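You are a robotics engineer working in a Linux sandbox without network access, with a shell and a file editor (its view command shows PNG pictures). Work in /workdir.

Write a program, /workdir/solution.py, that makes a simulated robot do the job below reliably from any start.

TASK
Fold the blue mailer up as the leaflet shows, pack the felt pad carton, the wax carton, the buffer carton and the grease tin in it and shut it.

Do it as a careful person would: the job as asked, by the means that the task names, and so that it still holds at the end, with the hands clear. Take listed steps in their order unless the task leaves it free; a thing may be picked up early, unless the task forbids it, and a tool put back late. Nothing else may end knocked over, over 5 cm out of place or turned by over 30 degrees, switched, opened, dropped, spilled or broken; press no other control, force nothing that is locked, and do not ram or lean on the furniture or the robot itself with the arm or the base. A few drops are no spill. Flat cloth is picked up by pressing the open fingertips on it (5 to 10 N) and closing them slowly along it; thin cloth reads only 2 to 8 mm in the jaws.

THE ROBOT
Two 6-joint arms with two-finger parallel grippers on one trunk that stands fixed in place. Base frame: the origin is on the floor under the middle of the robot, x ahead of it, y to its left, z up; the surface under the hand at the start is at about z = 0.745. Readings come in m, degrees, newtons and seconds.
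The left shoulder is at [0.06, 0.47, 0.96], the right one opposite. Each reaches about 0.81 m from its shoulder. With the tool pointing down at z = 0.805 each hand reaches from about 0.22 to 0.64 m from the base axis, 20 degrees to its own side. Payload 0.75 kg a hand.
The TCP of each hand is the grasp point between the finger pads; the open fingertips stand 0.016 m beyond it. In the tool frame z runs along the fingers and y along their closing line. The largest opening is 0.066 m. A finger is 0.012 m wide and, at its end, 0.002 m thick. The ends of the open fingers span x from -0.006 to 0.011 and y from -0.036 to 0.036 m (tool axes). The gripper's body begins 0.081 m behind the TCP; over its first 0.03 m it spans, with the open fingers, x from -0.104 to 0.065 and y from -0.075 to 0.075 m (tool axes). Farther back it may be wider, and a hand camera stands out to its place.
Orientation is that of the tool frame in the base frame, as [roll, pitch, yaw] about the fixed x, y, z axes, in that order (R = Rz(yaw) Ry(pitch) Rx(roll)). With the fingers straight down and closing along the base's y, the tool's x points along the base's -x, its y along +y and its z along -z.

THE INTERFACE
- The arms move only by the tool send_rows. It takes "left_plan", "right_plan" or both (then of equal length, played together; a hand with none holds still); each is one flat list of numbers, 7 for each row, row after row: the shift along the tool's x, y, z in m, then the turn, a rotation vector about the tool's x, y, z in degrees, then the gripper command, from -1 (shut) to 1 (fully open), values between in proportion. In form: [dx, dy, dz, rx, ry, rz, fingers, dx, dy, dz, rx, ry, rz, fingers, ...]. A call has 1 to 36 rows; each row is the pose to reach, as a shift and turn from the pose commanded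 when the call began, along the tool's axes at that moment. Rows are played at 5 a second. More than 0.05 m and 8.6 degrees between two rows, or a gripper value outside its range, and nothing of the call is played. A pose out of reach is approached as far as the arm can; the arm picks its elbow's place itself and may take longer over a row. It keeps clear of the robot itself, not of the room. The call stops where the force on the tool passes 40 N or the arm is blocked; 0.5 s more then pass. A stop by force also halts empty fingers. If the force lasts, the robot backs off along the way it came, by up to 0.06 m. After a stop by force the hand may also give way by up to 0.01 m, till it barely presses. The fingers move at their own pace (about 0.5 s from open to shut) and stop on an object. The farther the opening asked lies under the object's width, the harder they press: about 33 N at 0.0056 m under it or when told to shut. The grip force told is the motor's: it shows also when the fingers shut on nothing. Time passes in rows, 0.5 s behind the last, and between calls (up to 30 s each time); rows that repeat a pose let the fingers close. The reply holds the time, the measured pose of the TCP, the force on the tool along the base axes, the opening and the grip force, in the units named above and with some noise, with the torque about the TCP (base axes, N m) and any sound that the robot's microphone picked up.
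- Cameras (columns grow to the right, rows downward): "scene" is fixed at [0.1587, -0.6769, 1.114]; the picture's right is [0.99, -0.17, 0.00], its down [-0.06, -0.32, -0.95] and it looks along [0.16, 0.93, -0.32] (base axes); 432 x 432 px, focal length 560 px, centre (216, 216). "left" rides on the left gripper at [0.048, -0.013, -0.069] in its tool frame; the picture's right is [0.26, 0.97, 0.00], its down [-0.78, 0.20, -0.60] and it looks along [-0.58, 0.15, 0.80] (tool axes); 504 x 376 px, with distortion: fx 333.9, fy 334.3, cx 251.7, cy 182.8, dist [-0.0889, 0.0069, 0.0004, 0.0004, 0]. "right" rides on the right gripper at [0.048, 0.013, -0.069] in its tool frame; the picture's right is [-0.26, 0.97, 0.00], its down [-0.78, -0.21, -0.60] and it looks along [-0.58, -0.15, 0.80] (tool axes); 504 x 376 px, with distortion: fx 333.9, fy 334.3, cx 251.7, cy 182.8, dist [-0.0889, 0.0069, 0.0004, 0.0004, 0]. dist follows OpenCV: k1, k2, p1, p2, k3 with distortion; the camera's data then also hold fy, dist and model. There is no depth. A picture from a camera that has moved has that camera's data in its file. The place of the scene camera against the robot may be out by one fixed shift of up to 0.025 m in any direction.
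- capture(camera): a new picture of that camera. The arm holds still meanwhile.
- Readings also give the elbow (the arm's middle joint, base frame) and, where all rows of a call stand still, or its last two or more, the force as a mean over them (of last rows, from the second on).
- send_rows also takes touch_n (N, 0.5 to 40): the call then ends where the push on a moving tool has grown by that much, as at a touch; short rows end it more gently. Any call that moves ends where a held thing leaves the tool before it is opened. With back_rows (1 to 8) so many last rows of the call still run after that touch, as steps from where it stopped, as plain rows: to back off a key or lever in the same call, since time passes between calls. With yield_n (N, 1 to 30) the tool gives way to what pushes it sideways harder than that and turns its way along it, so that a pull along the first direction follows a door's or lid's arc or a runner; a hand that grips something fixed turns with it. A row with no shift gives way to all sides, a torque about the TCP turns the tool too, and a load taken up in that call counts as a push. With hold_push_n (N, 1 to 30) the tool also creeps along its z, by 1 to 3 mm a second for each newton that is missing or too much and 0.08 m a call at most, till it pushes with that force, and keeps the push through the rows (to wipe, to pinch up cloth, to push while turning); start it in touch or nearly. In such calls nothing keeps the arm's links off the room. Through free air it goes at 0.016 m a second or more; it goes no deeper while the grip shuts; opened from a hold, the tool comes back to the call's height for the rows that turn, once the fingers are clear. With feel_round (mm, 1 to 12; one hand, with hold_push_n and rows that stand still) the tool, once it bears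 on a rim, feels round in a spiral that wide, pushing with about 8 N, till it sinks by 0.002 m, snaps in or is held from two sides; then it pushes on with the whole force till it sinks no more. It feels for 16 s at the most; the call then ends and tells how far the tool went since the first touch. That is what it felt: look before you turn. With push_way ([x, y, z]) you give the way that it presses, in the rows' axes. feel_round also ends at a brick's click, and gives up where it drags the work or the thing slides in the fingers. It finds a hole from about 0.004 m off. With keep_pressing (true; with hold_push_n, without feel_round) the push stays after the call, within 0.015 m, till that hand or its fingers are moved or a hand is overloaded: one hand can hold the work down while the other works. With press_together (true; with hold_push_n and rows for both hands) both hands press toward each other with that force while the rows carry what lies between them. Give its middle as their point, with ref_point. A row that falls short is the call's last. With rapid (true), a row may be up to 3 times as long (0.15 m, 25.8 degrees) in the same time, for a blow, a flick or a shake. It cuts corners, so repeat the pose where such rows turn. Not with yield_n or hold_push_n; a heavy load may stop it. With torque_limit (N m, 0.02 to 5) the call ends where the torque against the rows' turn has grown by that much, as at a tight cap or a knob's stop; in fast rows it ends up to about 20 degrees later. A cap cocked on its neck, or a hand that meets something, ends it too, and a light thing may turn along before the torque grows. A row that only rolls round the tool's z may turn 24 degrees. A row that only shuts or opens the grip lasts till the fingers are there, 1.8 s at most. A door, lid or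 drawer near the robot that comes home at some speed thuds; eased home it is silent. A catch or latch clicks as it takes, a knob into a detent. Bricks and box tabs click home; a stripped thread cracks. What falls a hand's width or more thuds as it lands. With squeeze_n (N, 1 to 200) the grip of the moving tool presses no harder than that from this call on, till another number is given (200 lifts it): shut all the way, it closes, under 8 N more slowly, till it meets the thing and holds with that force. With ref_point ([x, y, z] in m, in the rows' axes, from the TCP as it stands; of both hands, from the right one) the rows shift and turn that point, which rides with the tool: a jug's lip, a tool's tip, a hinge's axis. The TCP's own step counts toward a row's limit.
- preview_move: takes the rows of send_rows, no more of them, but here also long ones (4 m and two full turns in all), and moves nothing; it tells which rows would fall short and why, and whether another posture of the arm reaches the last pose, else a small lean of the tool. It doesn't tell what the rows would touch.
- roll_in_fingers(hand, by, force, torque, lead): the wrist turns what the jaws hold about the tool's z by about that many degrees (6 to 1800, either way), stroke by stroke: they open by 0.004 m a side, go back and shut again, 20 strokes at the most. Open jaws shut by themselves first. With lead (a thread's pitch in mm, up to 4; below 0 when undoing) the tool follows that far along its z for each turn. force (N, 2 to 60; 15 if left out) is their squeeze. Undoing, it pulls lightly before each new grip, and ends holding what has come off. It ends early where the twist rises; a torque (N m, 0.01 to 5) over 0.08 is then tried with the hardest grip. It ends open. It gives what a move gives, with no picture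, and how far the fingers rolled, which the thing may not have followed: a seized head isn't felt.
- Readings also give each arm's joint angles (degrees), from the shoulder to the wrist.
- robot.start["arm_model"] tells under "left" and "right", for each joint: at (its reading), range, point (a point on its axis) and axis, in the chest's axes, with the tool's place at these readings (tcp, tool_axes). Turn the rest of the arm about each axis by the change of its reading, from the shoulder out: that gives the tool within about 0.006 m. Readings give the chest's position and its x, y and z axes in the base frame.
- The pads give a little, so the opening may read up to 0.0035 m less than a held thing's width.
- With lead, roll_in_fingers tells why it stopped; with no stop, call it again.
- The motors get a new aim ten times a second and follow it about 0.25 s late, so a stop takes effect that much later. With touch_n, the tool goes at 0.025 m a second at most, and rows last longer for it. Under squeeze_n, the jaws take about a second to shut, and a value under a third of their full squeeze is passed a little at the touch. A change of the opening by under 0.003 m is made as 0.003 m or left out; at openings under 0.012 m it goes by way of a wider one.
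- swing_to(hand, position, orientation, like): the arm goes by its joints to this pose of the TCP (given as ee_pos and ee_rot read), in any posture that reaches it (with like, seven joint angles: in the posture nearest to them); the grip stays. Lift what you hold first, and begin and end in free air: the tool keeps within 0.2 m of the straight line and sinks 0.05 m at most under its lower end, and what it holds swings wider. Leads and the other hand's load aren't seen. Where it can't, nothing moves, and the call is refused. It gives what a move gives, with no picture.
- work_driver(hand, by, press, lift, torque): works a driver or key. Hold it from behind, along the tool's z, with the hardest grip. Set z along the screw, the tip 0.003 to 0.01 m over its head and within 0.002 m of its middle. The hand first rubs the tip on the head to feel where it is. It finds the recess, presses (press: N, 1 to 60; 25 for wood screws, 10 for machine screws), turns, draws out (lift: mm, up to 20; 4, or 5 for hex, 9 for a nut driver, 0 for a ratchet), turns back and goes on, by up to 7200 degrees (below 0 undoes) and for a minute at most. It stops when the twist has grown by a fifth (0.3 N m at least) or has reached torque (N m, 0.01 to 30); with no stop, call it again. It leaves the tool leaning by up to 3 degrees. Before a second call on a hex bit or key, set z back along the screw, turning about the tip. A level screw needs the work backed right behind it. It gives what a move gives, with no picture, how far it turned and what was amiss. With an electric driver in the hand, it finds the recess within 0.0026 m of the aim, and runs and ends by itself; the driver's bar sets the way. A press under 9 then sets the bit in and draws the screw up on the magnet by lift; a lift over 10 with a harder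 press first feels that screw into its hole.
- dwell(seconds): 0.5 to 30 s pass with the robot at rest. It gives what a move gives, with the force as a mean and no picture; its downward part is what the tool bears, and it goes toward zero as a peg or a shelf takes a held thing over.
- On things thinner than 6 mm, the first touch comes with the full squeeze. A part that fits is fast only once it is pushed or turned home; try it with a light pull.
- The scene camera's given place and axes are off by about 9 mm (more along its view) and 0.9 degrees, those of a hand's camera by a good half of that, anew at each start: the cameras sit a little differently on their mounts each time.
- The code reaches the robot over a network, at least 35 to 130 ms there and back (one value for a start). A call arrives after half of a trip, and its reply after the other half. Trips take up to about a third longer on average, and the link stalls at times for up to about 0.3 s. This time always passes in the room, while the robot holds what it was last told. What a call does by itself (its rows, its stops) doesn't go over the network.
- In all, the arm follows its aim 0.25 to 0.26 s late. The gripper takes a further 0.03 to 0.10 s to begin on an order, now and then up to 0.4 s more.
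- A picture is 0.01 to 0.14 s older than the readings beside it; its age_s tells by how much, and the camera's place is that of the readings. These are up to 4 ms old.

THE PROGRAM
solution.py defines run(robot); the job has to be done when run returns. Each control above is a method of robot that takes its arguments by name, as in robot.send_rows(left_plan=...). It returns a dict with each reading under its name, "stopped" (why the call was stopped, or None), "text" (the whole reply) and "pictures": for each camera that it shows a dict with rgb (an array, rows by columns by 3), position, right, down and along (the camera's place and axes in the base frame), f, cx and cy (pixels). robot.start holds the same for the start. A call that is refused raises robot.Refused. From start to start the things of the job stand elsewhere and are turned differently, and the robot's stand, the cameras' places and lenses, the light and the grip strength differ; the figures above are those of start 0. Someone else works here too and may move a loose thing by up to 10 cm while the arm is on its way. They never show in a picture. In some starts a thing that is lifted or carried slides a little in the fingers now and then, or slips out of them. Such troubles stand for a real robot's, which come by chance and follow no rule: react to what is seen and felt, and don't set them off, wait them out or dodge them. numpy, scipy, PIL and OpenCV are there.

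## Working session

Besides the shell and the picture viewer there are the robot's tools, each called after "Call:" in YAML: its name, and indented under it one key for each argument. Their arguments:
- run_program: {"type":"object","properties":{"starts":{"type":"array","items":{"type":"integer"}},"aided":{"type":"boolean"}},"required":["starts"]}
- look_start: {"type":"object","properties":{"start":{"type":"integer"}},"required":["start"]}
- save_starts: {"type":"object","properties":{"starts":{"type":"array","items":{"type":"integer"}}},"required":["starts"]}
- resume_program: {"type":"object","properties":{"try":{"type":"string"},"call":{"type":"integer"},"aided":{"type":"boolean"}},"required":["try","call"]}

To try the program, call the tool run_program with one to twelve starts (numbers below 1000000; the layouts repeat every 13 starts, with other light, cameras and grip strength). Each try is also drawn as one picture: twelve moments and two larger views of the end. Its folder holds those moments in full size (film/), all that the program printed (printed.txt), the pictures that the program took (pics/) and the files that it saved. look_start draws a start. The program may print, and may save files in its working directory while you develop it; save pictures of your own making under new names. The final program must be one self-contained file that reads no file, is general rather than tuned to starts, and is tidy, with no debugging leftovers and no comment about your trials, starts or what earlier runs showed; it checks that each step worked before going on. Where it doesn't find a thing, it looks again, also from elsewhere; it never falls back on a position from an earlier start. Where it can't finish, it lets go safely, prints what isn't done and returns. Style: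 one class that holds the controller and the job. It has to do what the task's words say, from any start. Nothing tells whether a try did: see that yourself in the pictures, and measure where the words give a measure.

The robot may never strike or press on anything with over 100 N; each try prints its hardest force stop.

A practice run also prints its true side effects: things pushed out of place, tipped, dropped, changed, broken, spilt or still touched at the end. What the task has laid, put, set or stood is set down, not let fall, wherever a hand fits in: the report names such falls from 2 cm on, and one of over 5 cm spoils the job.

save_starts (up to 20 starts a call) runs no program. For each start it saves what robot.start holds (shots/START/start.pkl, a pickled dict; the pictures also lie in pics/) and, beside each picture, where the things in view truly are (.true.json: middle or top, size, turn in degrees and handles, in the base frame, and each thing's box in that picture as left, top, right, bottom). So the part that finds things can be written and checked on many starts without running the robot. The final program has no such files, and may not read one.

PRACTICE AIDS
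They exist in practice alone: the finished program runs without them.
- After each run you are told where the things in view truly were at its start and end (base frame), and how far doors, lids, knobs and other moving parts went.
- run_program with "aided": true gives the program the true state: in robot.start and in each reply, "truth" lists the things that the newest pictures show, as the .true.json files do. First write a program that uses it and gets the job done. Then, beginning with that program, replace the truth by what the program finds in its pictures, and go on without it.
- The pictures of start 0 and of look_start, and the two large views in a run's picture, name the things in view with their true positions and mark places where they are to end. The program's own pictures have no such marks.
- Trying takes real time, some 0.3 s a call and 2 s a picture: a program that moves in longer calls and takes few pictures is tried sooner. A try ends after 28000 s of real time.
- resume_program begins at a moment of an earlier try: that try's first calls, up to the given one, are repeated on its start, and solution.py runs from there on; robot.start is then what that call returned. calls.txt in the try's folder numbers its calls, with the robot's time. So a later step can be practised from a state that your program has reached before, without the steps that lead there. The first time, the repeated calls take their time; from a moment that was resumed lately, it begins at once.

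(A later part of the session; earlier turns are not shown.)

```bash
cd /workdir && cat s/60_steps.py
```

```text
    # ---- the job ----

    def let_go(self, back=60):
        """Takes the holding hand off the mailer."""
        hand, pinned = self.holder, self.hold and self.hold[0] == self.pin_base
        self.holder = self.hold = None
        if hand:
            if not pinned:
                self.nudge(hand, force=(0, 0, 0), rest=0)
                self.grip(hand, max(self.opening[hand], 36))
            self.release(hand, back, 10)

    def back_off(self):
        """Opens both hands and draws them back, as far as they can be."""
        self.holder = self.hold = self.carried = None
        for hand in HANDS:
            try:
                self.anchor(hand)
                if self.fingertip(hand)[2] < 260:
                    self.grip(hand, min(self.last[f"{hand}_width"] * 1000 + 14, OPEN))
                    self.release(hand, 70, 20)
                else:
                    self.nudge(hand, (0, 50 * SIDE[hand], 0))
                self.anchor(hand)
            except (RuntimeError, self.robot.Refused) as trouble:
                print(f"the {hand} hand could not draw back: {trouble}")

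    def secure(self, *hold):
        """Holds the mailer in a certain way, given as a method, a hand and what else that takes."""
        if hold != self.hold:
            if self.hold:
                self.let_go()
                self.survey()
            hold[0](*hold[1:])
            self.holder, self.hold = hold[1], hold
            self.survey()

    def is_at(self, goal, within=(15, 18, 6)):
        return (np.abs(self.place - goal) < within).all()

    def make_way(self, hand, goal):
        """Draws the other hand back if a hand is to move the mailer toward it."""
        nearer = SIDE[hand] * (self.place[1] - goal[1])
        if nearer > 30:
            self.park(self.other(hand), min(360 + nearer, 500))

    def bring(self, hand, goal, hold=None):
        """Has a hand clamp the front wall, or take another hold, and keep the mailer so at a place."""
        self.secure(hold or self.clamp, hand)
        if not self.is_at(goal, (12, 12, 5)):
            self.make_way(hand, goal)
            self.drag(hand, goal)
            self.survey()

    def seek_blank(self):
        """Finds the flat blank in the scene picture and the left hand's, looking round for it if need be."""
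        for spot in (None, (380, 220), (380, 380), (400, 60)):
            if spot:
                self.look_from("left", self.lookouts("left", spot, (380, 430)))
            if self.find_blank([self.sample_mailer(self.view(camera), True) for camera in ("left", "scene")]):
                return
        raise RuntimeError("the blank is not found")

    def take_bearings(self, count):
        """Calibrates with so many pictures a hand, and anew from the old values where these do not agree."""
        for _ in range(3):
            known = copy.deepcopy((self.offset, self.stand, self.mount))
            if self.calibrate(count):
                return
            self.offset, self.stand, self.mount = known
            self.seek_blank()
        raise RuntimeError("the cameras do not agree on the blank")

    def shift_board(self, goal, names):
        """Drags the board, with these goods on it, toward a place; tells whether it got there."""
        spots = [(u, v, 0) for u in range(-60, 61, 6) for v in (-20, 0, 20)]
        for _ in range(4):
            place = self.things["board"]
            if np.linalg.norm(goal - place[:2]) < 18:
                return True
            self.slide("right", place, goal, spots, BOARD[2], 20, ["board"])
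            self.things["board"] = np.r_[goal, place[2]]
            self.survey_goods(names)
        return False

    def arrange_board(self, names):
        """Drags the board to the right, out of the mailer's way, and so near that these goods on it are in reach."""
        board = self.things["board"]
        edge = self.box_corners(board, *BOARD)[:, 1].max()
        aside = max(min(edge + 105, board[1] - self.table_end - 80), 0)
        x, y = (np.array([self.things[name][:2] for name in names]) - [0, aside] - SHOULDER["right"][:2]).T
        self.shift_board(board[:2] - [max((x - np.sqrt(REACH ** 2 - y ** 2)).max(), 0), aside], names)

    def shift_blank(self, goal):
        """Drags and turns the blank, while its front wall lies flat, till it is near to a place."""
        for _ in range(7):
            if self.is_at(goal):
                return
            self.let_go()
            turn = np.clip(goal[2] - self.place[2], -25, 25) * (not self.is_at(goal, (999, 999, 6)))
            spot = goal[:2] - self.turned_place(turn)[:2] + self.place[:2]
            if np.linalg.norm(spot - self.place[:2]) > (35 if turn else 0):
                self.make_way("left", spot)
                self.slide("left", self.place, spot, [(u, 0, toward) for u in (-15, 15) for toward in (0, 45, 90, 135)], CARD, 16)
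                self.place = np.r_[spot, self.place[2]]
            else:
                self.turn_blank(turn)
            self.survey()

    def look_round(self):
        """Gets to know the table: the blank, the leaflet that leans behind it, and the board with the goods."""
        self.seek_blank()
        if not self.bearings:
            self.take_bearings(4)
        back = self.to_base(self.panel_points["flap"])[:, 0].max() + 25
        self.obstacles["leaflet"] = np.array([(back + 0.4 * z, self.place[1] + aside, TABLE + z)
                                              for aside in range(-260, 261, 20) for z in range(0, 261, 20)])
        self.survey_goods(GOODS)
        self.home = self.things["board"]

    def lay_out(self):
        """Puts the blank where both arms reach it, clear of the board and the leaflet."""
        for _ in range(2):
            self.arrange_board(list(GOODS))
        self.survey()
        y = max(self.box_corners(self.things["board"], *BOARD)[:, 1].max() + 260, 160)
        spots = {"back": np.array([np.clip(self.bearings[0][0][0] + 15, 305, 340), y, 5]), "front": np.array([420, y, -18])}
        self.shift_blank(spots["back"])
        self.take_bearings(7)
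        self.spots = spots

    def raise_wall(self, end):
        """Does the next thing toward standing a wall up: prising its ear off the table, or swinging it by that ear."""
        wall = f"{end} wall"
        if not self.is_at(self.spots[end], (22, 25, 8)):
            self.shift_blank(self.spots[end])
        self.secure(self.pin_base, "right", wall)
        if self.angles[wall] + self.angles[f"left {end} ear"] < 9 and self.angles[wall] < 20:
            self.pry_ear("left", end, 6)
        else:
            self.fold_wall("left", end)

    def tuck_ear(self, side, end):
        self.bring(self.other(side), (410, 170, 0))
        self.right_back_wall(side)
        self.fold_ear(side, side, end)

    def right_back_wall(self, hand, least=70):
        """Pushes the back wall upright by a wing, if it leans."""
        if self.angles["back wall"] < least:
            self.push_panel(hand, "back wall", (190, SIDE[hand] * 130), self.angles["back wall"] - 10, 94,
                            self.leaning(-90 * SIDE[hand], 90, (10, 61)), 1, f"{hand} wing")
            self.survey("back wall")

    def raise_side(self, side):
        """Bends a side up. Once the other side holds the walls upright, ears that stick out would be in its way."""
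        self.bring(self.other(side), (410, 185, 10) if side == "right" else (425, 65, 27))
        if self.is_locked(self.other(side)):
            for end in ("back", "front"):
                self.fold_ear(side, side, end)
        self.lift_side(side)

    def curl_side(self, side):
        self.bring(self.other(side), (370, 80, 15) if side == "right" else (425, 65, 27))
        self.crease_side(side)

    def lock_side(self, side):
        """Rolls a side down and clicks it home. For the first side, the back and front walls are held upright in turn."""
        holder, first = self.other(side), not self.is_locked(self.other(side))
        wall, spot = f"{side} outer wall", (380, 125, 28) if side == "right" else (425, 65, 27)
        self.bring(holder, spot)
        if self.angles[wall] < 37:
            self.push_panel(side, wall, (0, SIDE[side] * 158), self.angles[wall] - 14, 92,
                            self.leaning(-90 * SIDE[side], 50, (30, 51)), 4)
            self.angles[wall] = 45
            self.survey(*self.chain(side, 0))
        if first:
            self.bring(holder, spot, self.clamp_ear)
        self.clicked = False
        self.roll_side(side)
        self.angles.update(self.chain(side, 90, 60, 118))
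        if first:
            self.let_go(50)
            self.holder = side
            self.survey()
            self.clamp(holder, 8)
            self.holder, self.hold = holder, (self.clamp, holder)
        else:
            self.nudge(holder, force=(0, 0, -8))
        self.click_side(side)
        self.nudge(side, force=(0, 0, 0), rest=0)
        self.grip(side, 30)
        self.release(side, 70, 10)
        self.nudge(holder, force=(0, 0, -16))
        if self.clicked:
            locked = {**self.chain(side, 89.5, 81, 99), f"{side} front ear": 89.5, f"{side} back ear": 89.5}
            self.angles.update({**locked, "back wall": 88, "front wall": 88})
            self.locked.update(locked)
        else:
            self.angles.update(self.chain(side, 45, 60, 55))

    def is_locked(self, side):
        return f"{side} inner wall" in self.locked

    def is_packed(self, name):
        u, v, _ = self.to_mailer(self.box_corners(self.things[name], *GOODS[name][:2], 0)).T
        return np.abs(u - 3).max() < 62 and np.abs(v).max() < 88

    def look_inside(self, names):
        """Looks into the mailer for these goods; returns those that are not seen there."""
        names = set(names)
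        for toward in (0, 90, -90):
            view = self.look_from("right", self.lookouts("right", self.place[:2], (250, 290), self.place[2] + toward, 45, (0, 15)))
            for name in sorted(names):
                place = self.find_goods(view, name, CARD)
                if place is not None and self.footing(place) == CARD:
                    self.mark(name, place, *GOODS[name][:2], CARD + GOODS_HEIGHT)
                    names.remove(name)
            if not names:
                break
        return names

    def pack(self, name):
        if not self.is_at(PACKING_PLACE):
            self.bring(self.holder or "left", PACKING_PLACE)
        if self.holder:
            self.let_go()
            self.survey()
        self.survey_goods([name] if self.footing(self.things[name]) != CARD else [])
        place = self.things[name]
        if self.footing(place) == BOARD[2] and np.linalg.norm(place[:2] - SHOULDER["right"][:2]) > REACH + 25:
            self.arrange_board([name])
        try:
            self.carry(name)
        except (RuntimeError, self.robot.Refused) as trouble:
            print(trouble)
            self.back_off()
        self.survey_goods(self.look_inside([name]))

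    def crease_lid(self, hand, fold):
        if not self.is_at(SHUTTING_PLACE):
            self.bring("left", SHUTTING_PLACE)
        self.secure(self.clamp_side, self.other(hand))
        fold(hand)

    def shut(self):
        """Swings the lid down with its flap tucked in, or presses it home where it only stands ajar."""
        if self.angles["lid"] < 68:
            self.secure(self.press_ridge, "left")
            self.shut_lid("right")
            self.release("right")
            self.let_go()
        else:
            self.push_panel("left" if self.place[1] > 120 else "right", "lid", (228, 0), self.angles["lid"] - 8, 91,
                            self.leaning(0, 180, (0, 31)), 18)
        self.angles.update(lid=90, flap=90)

    def tidy_up(self):
        """Slides the shut mailer out of the way, and the board back to where it stood."""
        self.survey()
        self.survey_goods([])
        if np.linalg.norm(self.home[:2] - self.things["board"][:2]) > 18:
            goal = np.array([self.place[0], self.box_corners(self.home, *BOARD)[:, 1].max() + 160, self.place[2]])
            if goal[1] > self.place[1] + 20:
                self.slide("left", self.place, goal[:2], [(0, 0, 90), (0, 0, 0)], 68, 12, ["lid"])
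                self.place = goal
                self.survey()
            self.shift_board(self.home[:2], [])

    def steps(self):
        """The job in its order: what is to be so, how to tell, how to work toward it, and what hinges that turns."""
        def past(name, angle):
            return lambda: self.angles[name] > angle

        yield "blank and goods found", lambda: self.home is not None, self.look_round, None, 3
        yield "blank laid out", lambda: self.spots is not None, self.lay_out, None, 3
        for end in ("back", "front"):
            yield (f"{end} wall up", past(f"{end} wall", 68), lambda: self.raise_wall(end), [f"{end} wall", f"right {end} ear", f"left {end} ear"], 8)
        for side in HANDS:
            for end in ("front", "back"):
                yield (f"{side} {end} ear in", past(f"{side} {end} ear", 68), lambda: self.tuck_ear(side, end),
                       [f"{end} wall", f"{side} {end} ear"], 3)
        for side in HANDS[::-1]:
            hinges = ["back wall", *self.chain(side, 0)]
            yield f"{side} side raised", past(f"{side} outer wall", 20), lambda: self.raise_side(side), hinges, 3
            yield f"{side} side creased", past(f"{side} wall top", 40), lambda: self.curl_side(side), hinges, 3
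            yield f"{side} side locked", lambda: self.is_locked(side), lambda: self.lock_side(side), hinges, 5
        for name in GOODS:
            yield f"{name} packed", lambda: self.is_packed(name), lambda: self.pack(name), [], 4
        yield "flap folded", past("flap", 62), lambda: self.crease_lid("right", self.fold_flap), ["lid", "flap"], 3
        for hand in HANDS[::-1]:
            yield f"{hand} wing folded", past(f"{hand} wing", 80), lambda: self.crease_lid(hand, self.fold_wing), ["lid", f"{hand} wing"], 3
        yield "lid shut", past("lid", 86), self.shut, ["lid"], 3
        yield ("board back in its place", lambda: np.linalg.norm(self.home[:2] - self.things["board"][:2]) < 25,
               self.tidy_up, ["lid"], 3)
        yield "lid still shut", past("lid", 86), self.shut, ["lid"], 3

    def attempt(self, what, work, *arguments):
        """Tells whether a piece of work went through; if not, says why and draws the hands back."""
        try:
            work(*arguments)
        except (RuntimeError, self.robot.Refused) as trouble:
            print(f"{what}: {trouble}")
            self.note_trouble()
            self.back_off()
            return False
        return True

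    def see_to(self, what, done, work, hinges, tries):
        """Works at a step and looks at the outcome, till it is done or the tries are used up."""
        for _ in range(tries):
            if done():
                return
            self.attempt(what, work)
            if hinges is not None and not any(self.attempt(what, self.survey, *hinges) for _ in range(3)):
                raise RuntimeError("the outcome cannot be seen")
        if not done():
            raise RuntimeError(f"no success in {tries} tries")

    def run(self):
        """Does the job; where it cannot, it lets go and says what is left undone."""
        steps = self.steps()
        for step in steps:
            try:
                self.see_to(*step)
            except (RuntimeError, self.robot.Refused) as trouble:
                self.back_off()
                print(f"Not done ({trouble}): {', '.join([step[0], *(rest[0] for rest in steps)])}.")
                return
        print("The mailer is folded, packed and shut.")
```

```bash
cd /workdir && cat s/00_head.py s/10_init.py s/50_job.py
```

```text
"""Folds a roll-end mailer, packs four goods in it and shuts it.

Lengths are in mm, angles in degrees, forces in N. The mailer's frame has u toward the lid, v to the left
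and z up from the table. A panel's angle is 0 when it lies flat in its parent's plane and 90 when folded.
"""
import copy
import re

import cv2
import numpy as np
from scipy.sparse.csgraph import dijkstra
from scipy.spatial import cKDTree
from scipy.spatial.distance import cdist
from scipy.spatial.transform import Rotation

HANDS = ("left", "right")
SIDE = {"left": 1, "right": -1}
TABLE = 745.0
CARD = 3.0
OPEN = 66.0
DOWN = np.array([0, 0, -1.0])

# The arms: shoulder places, joint ranges, and how the joints give under weight, friction and load.
SHOULDER = {"left": np.array([60.0, 470, 960]), "right": np.array([60.0, -470, 960])}
SHOULDER_RADIUS = 90
JOINT_RANGE = np.array([[-175, -104, 16, -175, -103, -175], [175, 70, 178, 175, 126, 175]])
STIFFNESS = np.radians([92, 265, 227, 37, 37, 15]) * 1000
FRICTION = np.array([0.22, 0.53, 0.43, 0.2, 0.15, 0.2])
SAG = np.array([0, 0.145, 0.13, 0.75, 0.6, 0]) / 1000
PLATFORM = (178, 846)
REACH = 565

# The left gripper behind its fingers, as boxes in the tool frame: lowest and highest corner. The right is its mirror image.
HAND_BOXES = np.array([[[-33, -75, -111], [33, 75, -81]], [[-112, -22, -140], [-33, 22, -96]],
                       [[30, -28, -105], [65, 6, -64]], [[-35, -35, -235], [35, 35, -111]]], "f")

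# The blank. Each panel: parent, a point of its hinge, its direction away from the hinge, its outline.
EAR = [(63, 100), (124.5, 100), (122.4, 132.2), (108.7, 157.3), (67, 157.3), (63, 155.3)]
PANELS = {
    "base": (None, (0, 0), (0, 0), [(-61.5, -103.4), (61.5, -103.4), (61.5, 103.4), (-61.5, 103.4)]),
    "front wall": ("base", (-61.5, 0), (-1, 0), [(-61.5, 100), (-126.4, 100), (-126.4, -100), (-61.5, -100)]),
    "back wall": ("base", (61.5, 0), (1, 0), [(61.5, -100), (126.3, -100), (126.3, 100), (61.5, 100)]),
    "lid": ("back wall", (126.3, 0), (1, 0), [(126.3, -92), (246.3, -92), (246.3, 92), (126.3, 92)]),
    "flap": ("lid", (246.3, 0), (1, 0), [(246.3, 87), (285.3, 87), (295.2, 83.7), (302.4, 75.4), (304.5, 65),
             (304.5, -65), (302.4, -75.4), (295.2, -83.7), (285.3, -87), (246.3, -87)])}
for side, sign in SIDE.items():
    for name, parent, hinge, outline in (
            ("front ear", "front wall", 100, [(-u, v) for u, v in EAR]),
            ("back ear", "back wall", 100, EAR),
            ("wing", "lid", 92, [(129.2, 92), (239.5, 92), (219.9, 147.7), (180.1, 147.8), (157.6, 133.3),
                                 (142, 119.1), (133.3, 105.7)]),
            ("outer wall", "base", 103.4, [(-63, 103.4), (63, 103.4), (63, 168.3), (-63, 168.3)]),
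            ("wall top", f"{side} outer wall", 168.3, [(-59, 168.3), (59, 168.3), (59, 175), (-59, 175)]),
            ("inner wall", f"{side} wall top", 175, [(-59, 175), (59, 175), (55.9, 238.6), (-55.9, 238.6)])):
        PANELS[f"{side} {name}"] = (parent, (0, sign * hinge), (0, sign), [(u, sign * v) for u, v in outline])

# Two strips that cover the seams of the flat blank, so that it counts as one sheet.
STRIPS = [[(-55, -238), (55, -238), (55, 238), (-55, 238)], [(-116, -86), (285, -86), (285, 86), (-116, 86)]]

# The goods in packing order: length, width, and hue as a direction from the table's colour.
GOODS = {"felt pad carton": (70, 42, 194), "wax carton": (85, 26, 8), "buffer carton": (55, 40, -52),
         "grease tin": (41, 41, -88)}
SLOTS = dict(zip(GOODS, [(4, 42), (4, -1), (25, -43), (-24, -43)]))
GOODS_HEIGHT = 18.0
BOARD = (280, 150, 9.0)
TABLE_TINT = np.array([1.13, 1, 0.76])

PACKING_PLACE = (360, 33, 13)
SHUTTING_PLACE = (410, 70, -20)


class MailerPacker:
    def __init__(self, robot):
        self.robot = robot
        self.last = robot.start
        self.random = np.random.default_rng(0)
        self.offset = {hand: np.zeros(6) for hand in HANDS}
        self.stand = {hand: np.zeros(5) for hand in HANDS}
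        self.bearings = []
        self.locked = set()
        self.mount = {camera: np.zeros(6) for camera in (*HANDS, "scene")}
        self.balance = {}
        self.bias = {hand: np.zeros(6) for hand in HANDS}
        self.slack = {hand: np.zeros(6) for hand in HANDS}
        self.force = {hand: np.zeros(3) for hand in HANDS}
        self.opening = {hand: OPEN for hand in HANDS}
        self.sent = {hand: self.read_pose(hand) for hand in HANDS}
        self.joints = {hand: self.read_joints(hand) for hand in HANDS}
        self.place = np.zeros(3)
        self.angles = dict.fromkeys(PANELS, 0.0)
        self.obstacles = {}
        self.carried = None
        self.clicked = False
        self.holder = self.hold = self.home = self.spots = None
        self.table_end = np.inf
        self.things = {}
        self.eye = {hand: self.view(hand, robot.start["pictures"][hand])["pose"] for hand in HANDS}
        self.outlines = {name: np.array(panel[3], float) for name, panel in PANELS.items()}
        self.panel_points = {name: self.fill(panel[3]) for name, panel in PANELS.items()}
        self.hand_points = self.hand_surface()
        leans = [(x, y) for x in range(-80, 81, 10) for y in range(-80, 81, 10) if np.hypot(x, y) <= 81]
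        self.turns = np.array([self.lean(np.degrees(np.arctan2(y, x)), np.hypot(x, y), 0)
                               @ self.about(2, np.degrees(np.arctan2(y, x)) + spin)
                               for x, y in leans for spin in range(0, 360, 15)])

    # ---- holding and folding ----

    def approach(self, hand, target):
        """Takes a hand to where it begins to work on the mailer, and makes sure that this has not been moved."""
        self.travel(hand, target)
        if self.holder:
            return
        place, angles = self.place, self.angles
        self.observe([self.sample_mailer(self.view(camera)) for camera in ("scene", self.other(hand))])
        moved = np.abs(self.place - place) > [8, 8, 4]
        if moved.any():
            raise RuntimeError("the mailer has been moved")
        self.place, self.angles = place, angles

    def pinch(self, hand, least, most, squeeze=200):
        """Shuts the fingers on something of such a thickness."""
        self.grip(hand, 0, 3 if squeeze > 30 else 6, squeeze)
        self.show(hand, 'pinch')
        if not least <= self.last[f"{hand}_width"] * 1000 <= most:
            raise RuntimeError(f"the {hand} hand did not get hold")

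    def pin_base(self, hand, wall):
        """Presses the base on the table near its middle, clear of a wall that is to come up."""
        spots = [(u, SIDE[hand] * v, CARD) for u in (-12, 0, 12) for v in (-20, 5, 30, 55)]
        turns = self.leaning(-65 * SIDE[hand], 35, (25, 61))
        points, turns = np.repeat(spots, len(turns), 0), np.tile(turns, (len(spots), 1, 1))
        stages = [self.stage(points + [0, 0, up], turns, push=DOWN, back=back) for up, back in ((30, 50), (8, 0))]
        stages += [self.stage(points, turns, push=DOWN, force=21 * DOWN, angles={wall: angle}) for angle in (65, 100)]
        stages[-1]["cost"] += (((points - [0, -20 * SIDE[hand], CARD]) / [8, 20, 1]) ** 2).sum(1)
        way = self.choose(hand, stages, rigid=True)
        self.approach(hand, way[0])
        self.follow(hand, way[1:2], pace=20)
        self.follow(hand, way[2:3], pace=5, rest=2)
        self.show(hand, 'pinned')

    def clamp(self, hand, press=16):
        """Grips the front wall from above and presses it down, which holds the mailer and keeps that wall upright."""
        turns = self.forking(0, [0], range(-60, 61, 10))
        turns = turns[SIDE[hand] * turns[:, 1, 2] < -0.3]
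        points = np.repeat([[-63, SIDE[hand] * v, 48] for v in (25, 40, 55)], len(turns), 0)
        turns = np.tile(turns, (3, 1, 1))
        stages = [self.stage(points - [out, 0, 0], turns, opening, back=back, touch=["front wall"])
                  for out, opening, back in ((6, OPEN, 60), (6, OPEN, 0), (0, 36, 0))]
        across = SIDE[hand] * (points[:, 1, None] + turns[:, 1] @ (self.hand_points[0] - [2, 0, 16]).T)
        stages[-1]["cost"] += (np.maximum(15 - across.min(1), 0) / 8) ** 2 + (points[:, 1] / 25) ** 2
        way = self.choose(hand, stages, rigid=True)
        self.approach(hand, way[0])
        self.follow(hand, way[1:])
        self.pinch(hand, 0.5, 5)
        self.nudge(hand, force=(0, 0, -press), rest=2)
        self.angles["front wall"] = 90

    def drag(self, hand, place):
        """Slides the mailer, which the hand holds, to another place."""
        position, axes = self.pose_of(hand, self.joints[hand])
        point, press, targets = self.to_mailer(position), self.force[hand], []
        for share in np.linspace(0, 1, 6)[1:]:
            between = self.place + share * (np.array(place) - self.place)
            targets.append((self.to_base(point, between), self.about(2, between[2] - self.place[2]) @ axes,
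                            self.opening[hand], np.zeros(3)))
        self.nudge(hand, force=(0, 0, 0), rest=0)
        self.follow(hand, targets, pace=15, rest=2)
        self.place = np.array(place, float)
        self.nudge(hand, force=press, rest=2)

    def release(self, hand, back=60, up=40):
        """Lifts a hand off and draws it back along its fingers, as far as the arm can."""
        position, axes = self.pose_of(hand, self.joints[hand])
        for share in (1, 0.7, 0.4, 0.1):
            ends = (position + [0, 0, 8], position + [0, 0, up] - share * back * axes[:, 2])
            rows = self.rows_along(hand, [(end, axes, self.opening[hand], np.zeros(3)) for end in ends], 25)
            if rows:
                self.play(hand, rows, 0)
                return

    def slide(self, hand, place, goal, spots, height, press, touch=()):
        """Presses both open fingertips on a flat thing, at one of the spots, and drags it from its place to a goal (x, y).

        The fingertips creep on it, so they move briskly, and a little farther than the thing is to go.
        """
        pairs = [((u, v, height), turn) for u, v, toward in spots for turn in self.forking(toward, [0], range(-40, 41, 10))]
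        points, turns = (np.array(part) for part in zip(*pairs))
        shift = np.r_[goal - place[:2], 0] @ self.about(2, place[2])
        pull = DOWN + 0.4 * shift / np.linalg.norm(shift)
        stops = ((0, 45, 0), (0, 8, 0), (0, 0, DOWN), (0.1, 0, pull), (1.1, 0, pull), (1.1, 0, pull), (1.1, 4, 0), (1.1, 45, 0))
        way = self.choose(hand, [self.stage(points + share * shift + [0, 0, up], turns, 58, 0, DOWN, np.full(3, press) * push,
                                            None if share else touch, place=place) for share, up, push in stops], rigid=True)
        self.travel(hand, way[0])
        self.follow(hand, way[1:2], pace=20)
        self.follow(hand, way[2:3], pace=5)
        self.follow(hand, way[3:], pace=36, rest=0)

    def turned_place(self, by):
        """Where the blank comes to lie when it is turned by so many degrees."""
        pivot = np.array([40, -80 * np.sign(by), 0])
        return np.r_[self.to_base(pivot - self.about(2, by) @ pivot)[:2], self.place[2] + by]

    def turn_blank(self, by):
        """Turns the blank by drawing a fingertip along the table, toward the robot, against the edge of a side."""
        hand, start = "left" if by > 0 else "right", np.array([72, 212 * np.sign(by), 0])
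        stops = [(self.place, up, push) for up, push in ((40, 0), (6, 0), (-2, 1.5))]
        stops += [(self.turned_place(angle), 0, 0.5) for angle in np.linspace(0, by + 2.5 * np.sign(by), 4)[1:]]
        way = self.choose(hand, [self.stage(start + [0, 0, up], self.leaning(0, 90, (10, 41)), push=DOWN, facing=0, force=push * DOWN,
                                            place=place) for place, up, push in stops + [(stops[-1][0], 40, 0)]], rigid=True)
        floor = self.touch_table(hand, way, DOWN)
        self.show(hand, 'floor %.1f' % floor)
        self.follow(hand, [(position + [0, 0, np.clip(floor, 0, 3)], *rest) for position, *rest in way[3:]], pace=10, rest=0)
        self.place = self.turned_place(by)

    def touch_table(self, hand, way, finger):
        """Comes down onto the table along a way, and tells by how much the fingertip stays above where it should."""
        self.travel(hand, way[0])
        self.follow(hand, way[1:2])
        self.settle(hand)
        self.follow(hand, way[2:3], pace=4, rest=2)
        axes = way[2][1]
        return self.fingertip(hand, np.sign(axes[:, 1] @ self.about(2, self.place[2]) @ finger))[2]

    def pry_ear(self, hand, end, push):
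        """Presses a fingertip against the edge of a flat ear and lifts it by friction, so that a finger fits under."""
        sign, u = SIDE[hand], 90 if end == "back" else -90
        outward, turns = np.array([0, sign, 0.0]), self.forking(-90 * sign, [7], range(-20, 21, 10))

        def stages(floor):
            stops = [(162.5, 40, 0, 0), (162.5, 6, 0, 0), (162.5, -2, 0, -2), (157, floor, push, -1)]
            stops += [(100 + 57 * np.cos(angle), floor + 57 * np.sin(angle), push, 2) for angle in np.radians(range(7, 36, 7))]
            return [self.stage(np.array([u, sign * v, z]), turns, OPEN, outward, force=[0, 0, up] - inward * outward)
                    for v, z, inward, up in stops + [(168, 42, 0, 0), (168, 70, 0, 0)]]

        floor = self.touch_table(hand, self.choose(hand, stages(0), rigid=True), outward)
        way = self.choose(hand, stages(floor), onward=True, rigid=True)
        self.follow(hand, way[3:4], pace=3, rest=2)
        self.show(hand, 'floor %.1f' % floor)
        self.follow(hand, way[4:-2], rest=0)
        self.show(hand, 'pried')
        self.follow(hand, way[-2:], rest=0)

    def astride(self, name, slants):
        """The tool turns, on the flat blank, that have a panel between the fingers and point at its hinge aslant."""
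        fingers = self.about(2, np.array(slants)) @ -np.array([*PANELS[name][2], 0])
        return np.array([np.c_[np.cross([0, 0, up], along), [0, 0, up], along] for along in fingers for up in (1, -1)])

    def fold_wall(self, hand, end, far=156):
        """Pinches a raised ear at its root, and swings the wall by it far past square, so that it stays upright."""
        sign, ahead = SIDE[hand], 1 if end == "back" else -1
        wall, ear, start = f"{end} wall", f"{hand} {end} ear", self.angles[f"{end} wall"]
        slants = -sign * ahead * np.array([10, 20, 30, 40])

        def held(angle, opening=0, back=0, force=(0, 0, 0)):
            angles = {wall: angle, ear: np.interp(angle, [0, 70, 110, 156], [51, 12, -4, -36])}
            turn, shift = self.fold({**self.angles, **angles})[ear]
            return self.stage(turn @ [ahead * 111, sign * 105, CARD / 2] + shift, turn @ self.astride(ear, slants), opening,
                              back=back, force=force, angles=angles, touch=[wall, ear, "lid", f"{hand} wing"])

        stages = []
        for v, up, share in ((185, 40, 0), (170, 4, 0), (145, 4, 0), (118, 6, 1)):
            point, push = self.underside(wall, ahead * 102, sign * v, {})
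< truncated lines 263-333 >
...t(angles), angles))
        way = self.choose(hand, stages)
        self.travel(hand, way[0])
        holder = self.other(hand)
        far = 105 if self.angles[f"{holder} outer wall"] > 80 else 238
        by = sign * np.degrees(34 / (far + 238))
        self.nudge(holder, force=(0, 0, 0), rest=0)
        self.rock(holder, by, 0, (0, -sign * far, 0))
        self.show(holder, 'raised')
        self.follow(hand, way[1:3])
        self.show(hand, 'under')
        self.rock(holder, -by, 0, (0, -sign * far, 0))
        self.nudge(holder, force=(0, 0, -16))
        self.follow(hand, way[3:])
        self.follow(hand, [(*way[-3][:3], np.zeros(3))], pace=20, rest=0)
        self.nudge(hand, -70 * inward, pace=20, rest=0)
        self.angles.update(self.chain(side, 40))

    def crease_side(self, side, far=122):
        """Pinches a side across its wall top, which keeps the inner crease straight, and bends the outer wall down under it."""
        hand, sign, name = side, SIDE[side], f"{side} wall top"
        flat = self.astride(name, sign * np.array([0, 5, 10, 15]))
        spots = np.repeat([(u, sign * 166.5, CARD / 2) for u in (-10, 0, 10)], len(flat), 0)
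        flat = np.tile(flat, (3, 1, 1))
        touch = [*self.chain(side, 0), f"{side} front ear", f"{side} back ear"]

        def held(outer, top, opening=0, back=0, force=0):
            angles = self.chain(side, outer, top)
            turn, shift = self.fold({**self.angles, **angles})[name]
            return self.stage(spots @ turn.T + shift, turn @ flat, opening, back=back, angles=angles,
                              force=-force * self.underside(f"{side} outer wall", 0, 0, angles)[1], touch=touch)

        stages, start = [], self.angles[f"{side} outer wall"]
        steep = self.fold({**self.angles, **self.chain(side, 72)})[name][0] @ flat
        for outer, reach, opening in ((start - 5, 258, OPEN), (start - 2, 226, OPEN), (55, 222, OPEN), (68, 212, 36)):
            point, push = self.underside(f"{side} inner wall", 0, sign * reach, self.chain(side, outer))
            stages.append(self.stage(point, steep, opening, -push, touch=touch, angles=self.chain(side, max(outer, start))))
        stages.append(held(72, 0, 16))
        stages += [held(72 - 69 * share, far * share, force=4 + 3 * share) for share in np.linspace(0, 1, 7)[1:]]
        stages += [held(40, 75), held(72, 40), held(45, 55), held(45, 55, 44), held(45, 55, 44, 100)]
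        way = self.choose(hand, stages, rigid=True)
        self.travel(hand, way[0])
        self.follow(hand, way[1:5])
        self.settle(hand)
        self.pinch(hand, 0.5, 6)
        self.follow(hand, way[5:11], pace=6, rest=2)
        self.show(hand, 'stamped')
        self.follow(hand, way[11:14], rest=0)
        self.grip(hand, 44)
        self.follow(hand, way[15:], pace=20, rest=0)
        self.angles.update(self.chain(side, 42, 58))

    def roll_side(self, side):
        """One finger stands the outer wall up while the other rolls the inner wall down; both end pinching them."""
        hand, sign = side, SIDE[side]
        inward, toward, sways = np.array([0, -sign, 0.0]), -90 * sign, range(-30, 31, 10)
        touch = [*self.chain(side, 0), f"{side} front ear", f"{side} back ear"]
        stages = []
        for v, height, tilt, opening, outer, top, inner, push in (
                (210, 45, 55, 66, 42, 58, 0, 0), (165, 31, 55, 66, 57, 64, 0, 1), (140, 24, 55, 66, 68, 70, 0, 2),
                (118, 24, 55, 66, 78, 80, 0, 3), (105.5, 24, 52, 66, 90, 78, 0, 6), (105.5, 20, 40, 62, 90, 88, 15, 4),
                (105.5, 16, 30, 58, 90, 88, 25, 3), (105.5, 15, 20, 50, 90, 88, 38, 2), (105.5, 15, 10, 40, 90, 88, 50, 1),
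                (105.5, 15, 2, 32, 90, 88, 60, 0), (105.5, 15, -4, 26, 90, 88, 66, 0)):
            stages.append(self.stage(np.array([-12, sign * v, height]), self.forking(toward, [tilt], sways), opening, -inward,
                                     None, push * inward - [0, 0, 3 * (inner > 0)], touch if stages else (),
                                     self.chain(side, outer, top, inner)))
        way = self.choose(hand, stages)
        self.travel(hand, way[0])
        self.follow(hand, way[1:2], pace=8)
        self.show(hand, 'past wing')
        self.nudge(self.other(hand), force=(0, 0, -15))
        self.follow(hand, way[2:], pace=8)
        self.pinch(hand, 7, 32)

    def click_side(self, side):
        """Works the pinched inner wall down till its tabs click: the hand rolls out gripping lightly, and in gripping hard."""
        sign = SIDE[side]
        self.play(side, [(self.read_joints(side), 0, 4 * DOWN)], 4)
        self.rock(side, -6 * sign, 4)
        for back, squeeze in ((4, 22), (14, 200), (14, 200), (14, 200)):
            self.grip(side, 0, 4, 5)
            self.rock(side, -back * sign, 2)
            self.grip(side, 0, 4, squeeze)
            for by, press in ((6, 6), (4, 8), (4, 8)):
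                self.rock(side, by * sign, press)
                self.show(side, 'sq%d rock%d' % (squeeze, by))
                if self.clicked:
                    self.rock(side, 3 * sign, 9)
                    return

    def rock(self, hand, by, press, pivot=None):
        """Rolls the hand about the mailer's u axis, round a pivot or round its own fingertips."""
        position, axes = self.pose_of(hand, self.joints[hand])
        heading = self.about(2, self.place[2])
        turn = heading @ self.about(0, by) @ heading.T
        pivot = position + axes @ [2, 0, 16] if pivot is None else self.to_base(pivot)
        self.follow(hand, [(pivot + turn @ (position - pivot), turn @ axes, 0, np.array([0, 0, -press]))], rest=2)

    def clamp_ear(self, hand):
        """Holds the mailer by a back ear, with the back wall just short of upright so that a side can pass its wing."""
        name, sign, start = f"{hand} back ear", SIDE[hand], self.angles["back wall"]
        flat, stages = self.astride(name, -sign * np.arange(30, 141, 10)), []
        self.angles[name] -= 3
        for wall, opening, back, press in ((start, 44, 50, 0), (start, 44, 0, 0), ((start + 85) / 2, 0, 0, 4), (85, 0, 0, 7)):
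            turn, shift = self.fold({**self.angles, "back wall": wall})[name]
            stages.append(self.stage(turn @ [104, sign * 138, CARD / 2] + shift, turn @ flat, opening, back=back,
                                     force=press * DOWN, touch=[name, f"{hand} front ear"], angles={"back wall": wall}))
        way = self.choose(hand, stages, rigid=True)
        self.approach(hand, way[0])
        self.follow(hand, way[1:2])
        self.show(hand, 'astride')
        self.pinch(hand, 0.5, 8)
        self.follow(hand, way[2:], pace=4, rest=2)
        self.show(hand, 'upright')
        self.angles["back wall"] = 85

    def beside(self, hand, twists=(0,)):
        """The tool turns that come at the standing lid from a hand's own side, closing across it."""
        return self.forking(0, [0], [-SIDE[hand] * sway for sway in range(50, 91, 10)], twists)

    def clamp_side(self, hand, press=16):
        """Grips a locked side wall and presses it down, clear of where the flap and the wings are to come."""
        turns = self.forking(-90 * SIDE[hand], [0], range(-50, 51, 10))
        turns = turns[turns[:, 0, 2] > 0.3]
        way = self.choose(hand, [self.stage(np.array([-22, SIDE[hand] * 100.4, 46]), turns, 40, back=back,
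                                            touch=self.chain(hand, 0), angles={"flap": 70}) for back in (60, 0)])
        self.approach(hand, way[0])
        self.follow(hand, way[1:])
        self.pinch(hand, 5, 14)
        self.nudge(hand, force=(0, 0, -press), rest=2)

    def bend(self, hand, name, spot, slants, end, lean=0, force=0):
        """Creases a panel of the lid: it lies between the fingers, whose tips pinch its hinge, and turns with them."""
        flat, start, lid, stages = self.astride(name, slants), self.angles[name], self.angles["lid"], []
        for share, opening, back in ((0, OPEN, 85), (0, OPEN, 0), *((share, 0, 0) for share in np.linspace(0, 1, 7)),
                                     (1, 24, 0), (0.8, 40, 40), (0.7, 40, 85)):
            angles = {name: start + share * (end - start), "lid": lid + share * (lean - lid)}
            turn, shift = self.fold({**self.angles, **angles})[name]
            stages.append(self.stage(turn @ [*spot, CARD / 2] + shift, turn @ flat, opening, back=back, angles=angles,
                                     force=(force * (share > 0) * (opening == 0), 0, 0), touch=[name, "lid"]))
        way = self.choose(hand, stages, rigid=True)
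        self.travel(hand, way[0])
        self.follow(hand, way[1:2])
        self.grip(hand, 0, 3)
        self.follow(hand, way[3:9])
        self.grip(hand, 24)
        self.follow(hand, way[10:], pace=20)
        self.angles[name] = 0.55 * end

    def flatten(self, hand, name, spot, turns, force, far, gap):
        """One finger sweeps a panel of the lid round while the other goes behind the lid; then both pinch it to a gap."""
        front = np.array([-1.0, 0, 0])
        point, push = self.underside(name, *spot, {name: 10})
        stages = [self.stage(point, turns, 10, front, back=back) for back in (50, 0)]
        sweep = ((40, 25, 0), (60, 40, 0.5), (80, 52, 1), (100, 52, 1), (118, 46, 1), (135, 38, 0.5), (150, 29, 0), (162, 20, 0))
        for angle, opening, share in (stop for stop in sweep if stop[0] <= far):
            point, push = self.underside(name, *spot, {name: angle})
            stages.append(self.stage(point, turns, opening, front, None, push * force * share, [name, "lid"], {name: angle}))
        way = self.choose(hand, stages)
        self.travel(hand, way[0])
        self.follow(hand, way[1:])
        self.grip(hand, gap, 3)
        self.show(hand, 'flat')
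        self.follow(hand, [(*stop[:3], np.zeros(3)) for stop in way[:2:-1]], pace=20, rest=0)
        self.release(hand, 60, 10)
        self.angles[name] = 0.55 * far

    def fold_flap(self, hand):
        """Creases the flap so that it stays well short of square: its spring is what keeps the lid shut."""
        sign = SIDE[hand]
        self.bend(hand, "flap", (245, sign * 25), [sign * slant for slant in (10, 20, 30, 40, 50)], 90, -5, 3)
        self.flatten(hand, "flap", (287, sign * 15), self.forking(0, [0], [-sign * sway for sway in range(0, 61, 10)]), 6, 138, 27)

    def fold_wing(self, hand):
        """Creases a wing flat, so that it stays square and goes in between the side walls."""
        name, sign = f"{hand} wing", SIDE[hand]
        self.bend(hand, name, (183, sign * 90.5), [-sign * slant for slant in (0, 10, 20, 30)], 70)
        self.flatten(hand, name, (195, sign * 132), self.beside(hand, (-10, 0, 10)), 4, 172, 0)

    def press_ridge(self, hand, press=16):
        """Holds the mailer by the outer edge of a side wall, which leaves the lid free to shut."""
        turns = self.forking(0, [0], [-SIDE[hand] * sway for sway in (30, 40)])
        point = np.array([0, SIDE[hand] * 104.5, 68.5])
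        way = self.choose(hand, [self.stage(point + [0, 0, up], turns, OPEN, back=back, touch=self.chain(hand, 0))
                                 for up, back in ((10, 50), (8, 0), (0, 0))])
        self.approach(hand, way[0])
        self.follow(hand, way[1:2], rest=1)
        self.settle(hand)
        self.follow(hand, [(*way[2][:3], np.array([0, 0, -press]))], pace=5, rest=2)

    def shut_lid(self, hand):
        """The fingers pinch lid and flap toward each other and swing them down; then the lid is pressed home."""
        stages, far, start = [], np.array([1.0, 0, 0]), self.angles["lid"]
        steps = [(start - 8, start - 38, OPEN, 0), (start, start - 38, OPEN, 0), (start, start - 36, 22, 0)]
        steps += [(lid, lid - 34, 22, 1.5) for lid in np.linspace(start, 70, 6)[1:]]
        for lid, tilt, opening, force in steps + [(71, 15, 32, 3), (72, 0, OPEN, 4), (81, 0, OPEN, 6), (90, 0, OPEN, 9)]:
            point, push = self.underside("lid", 215, SIDE[hand] * 10, {"lid": lid})
            turns = self.forking(0, [tilt], [-SIDE[hand] * sway for sway in range(0, 61, 10)])
            if not stages:
                stages.append(self.stage(point, turns, opening, far, back=60))
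            stages.append(self.stage(point, turns, opening, far, None, force * push, ["lid", "flap"],
                                     {"lid": max(lid, start), "flap": 95 if opening > 40 else 110}))
        way = self.choose(hand, stages)
        self.travel(hand, way[0])
        self.follow(hand, way[1:4], pace=8, rest=3)
        self.follow(hand, way[4:], pace=8)
        for press in (14, 20):
            self.nudge(hand, force=(0, 0, -press), rest=2)
            self.show(hand, 'home')

    def carry(self, name):
        """Takes one of the goods by its top, lightly, and sets it down on its spot in the mailer."""
        hand, (length, width, _), place = "right", GOODS[name], self.things[name]
        flips = range(0, 360, 30 if length == width else 180)
        held = self.forking(90, [0], range(-35, 36, 5))
        taken, held = np.vstack([self.about(2, flip) @ held for flip in flips]), np.tile(held, (len(flips), 1, 1))
        low, slot = self.footing(place) + 8, np.array([*SLOTS[name], CARD + 8])
        stages = [self.stage(np.array([0, 0, z]), taken, opening, back=back, touch=[name], place=place)
                  for z, opening, back in ((low + 20, width + 18, 30), (low, width + 18, 0), (105, width, 0))]
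        stages += [self.stage(slot + [short, 0, up], held, width + play, touch=[name]) for short, up, play in (
            (-8, 95, 0), (-8, 25, 0), (-8, 5, 0), (0, 4, 0), (0, 0, 0), (0, 30, 4), (0, 95, 4))]
        way = self.choose(hand, stages, rigid=True, leap=3)
        self.travel(hand, way[0])
        self.settle(hand)
        if not self.is_unmoved(self.view(hand), name):
            raise RuntimeError(f"the {name} has been moved")
        self.follow(hand, way[1:2], rest=2)
        self.pinch(hand, width - 5, width + 3, 7)
        del self.obstacles[name]
        self.carried, shut = name, [(*stop[:2], 0, *stop[3:]) for stop in way]
        try:
            self.follow(hand, shut[2:3], pace=20, rest=0)
            self.approach(hand, shut[3])
            self.set_down(hand, shut[4:8], width)
        except (RuntimeError, self.robot.Refused):
            if self.last[f"{hand}_width"] * 1000 > width - 8:
                self.release(hand, 0, 40)
                self.travel(hand, shut[2])
                self.set_down(hand, shut[:2], width)
            raise
        self.follow(hand, way[8:], rest=0)

    def set_down(self, hand, way, width):
        """Lowers what a hand carries along a way, and lets go."""
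        self.follow(hand, way[:1])
        self.settle(hand)
        self.follow(hand, [*way[1:-1], (*way[-1][:3], DOWN)], pace=6, rest=2)
        self.show(hand, 'down')
        self.carried = None
        self.grip(hand, width + 4)
```

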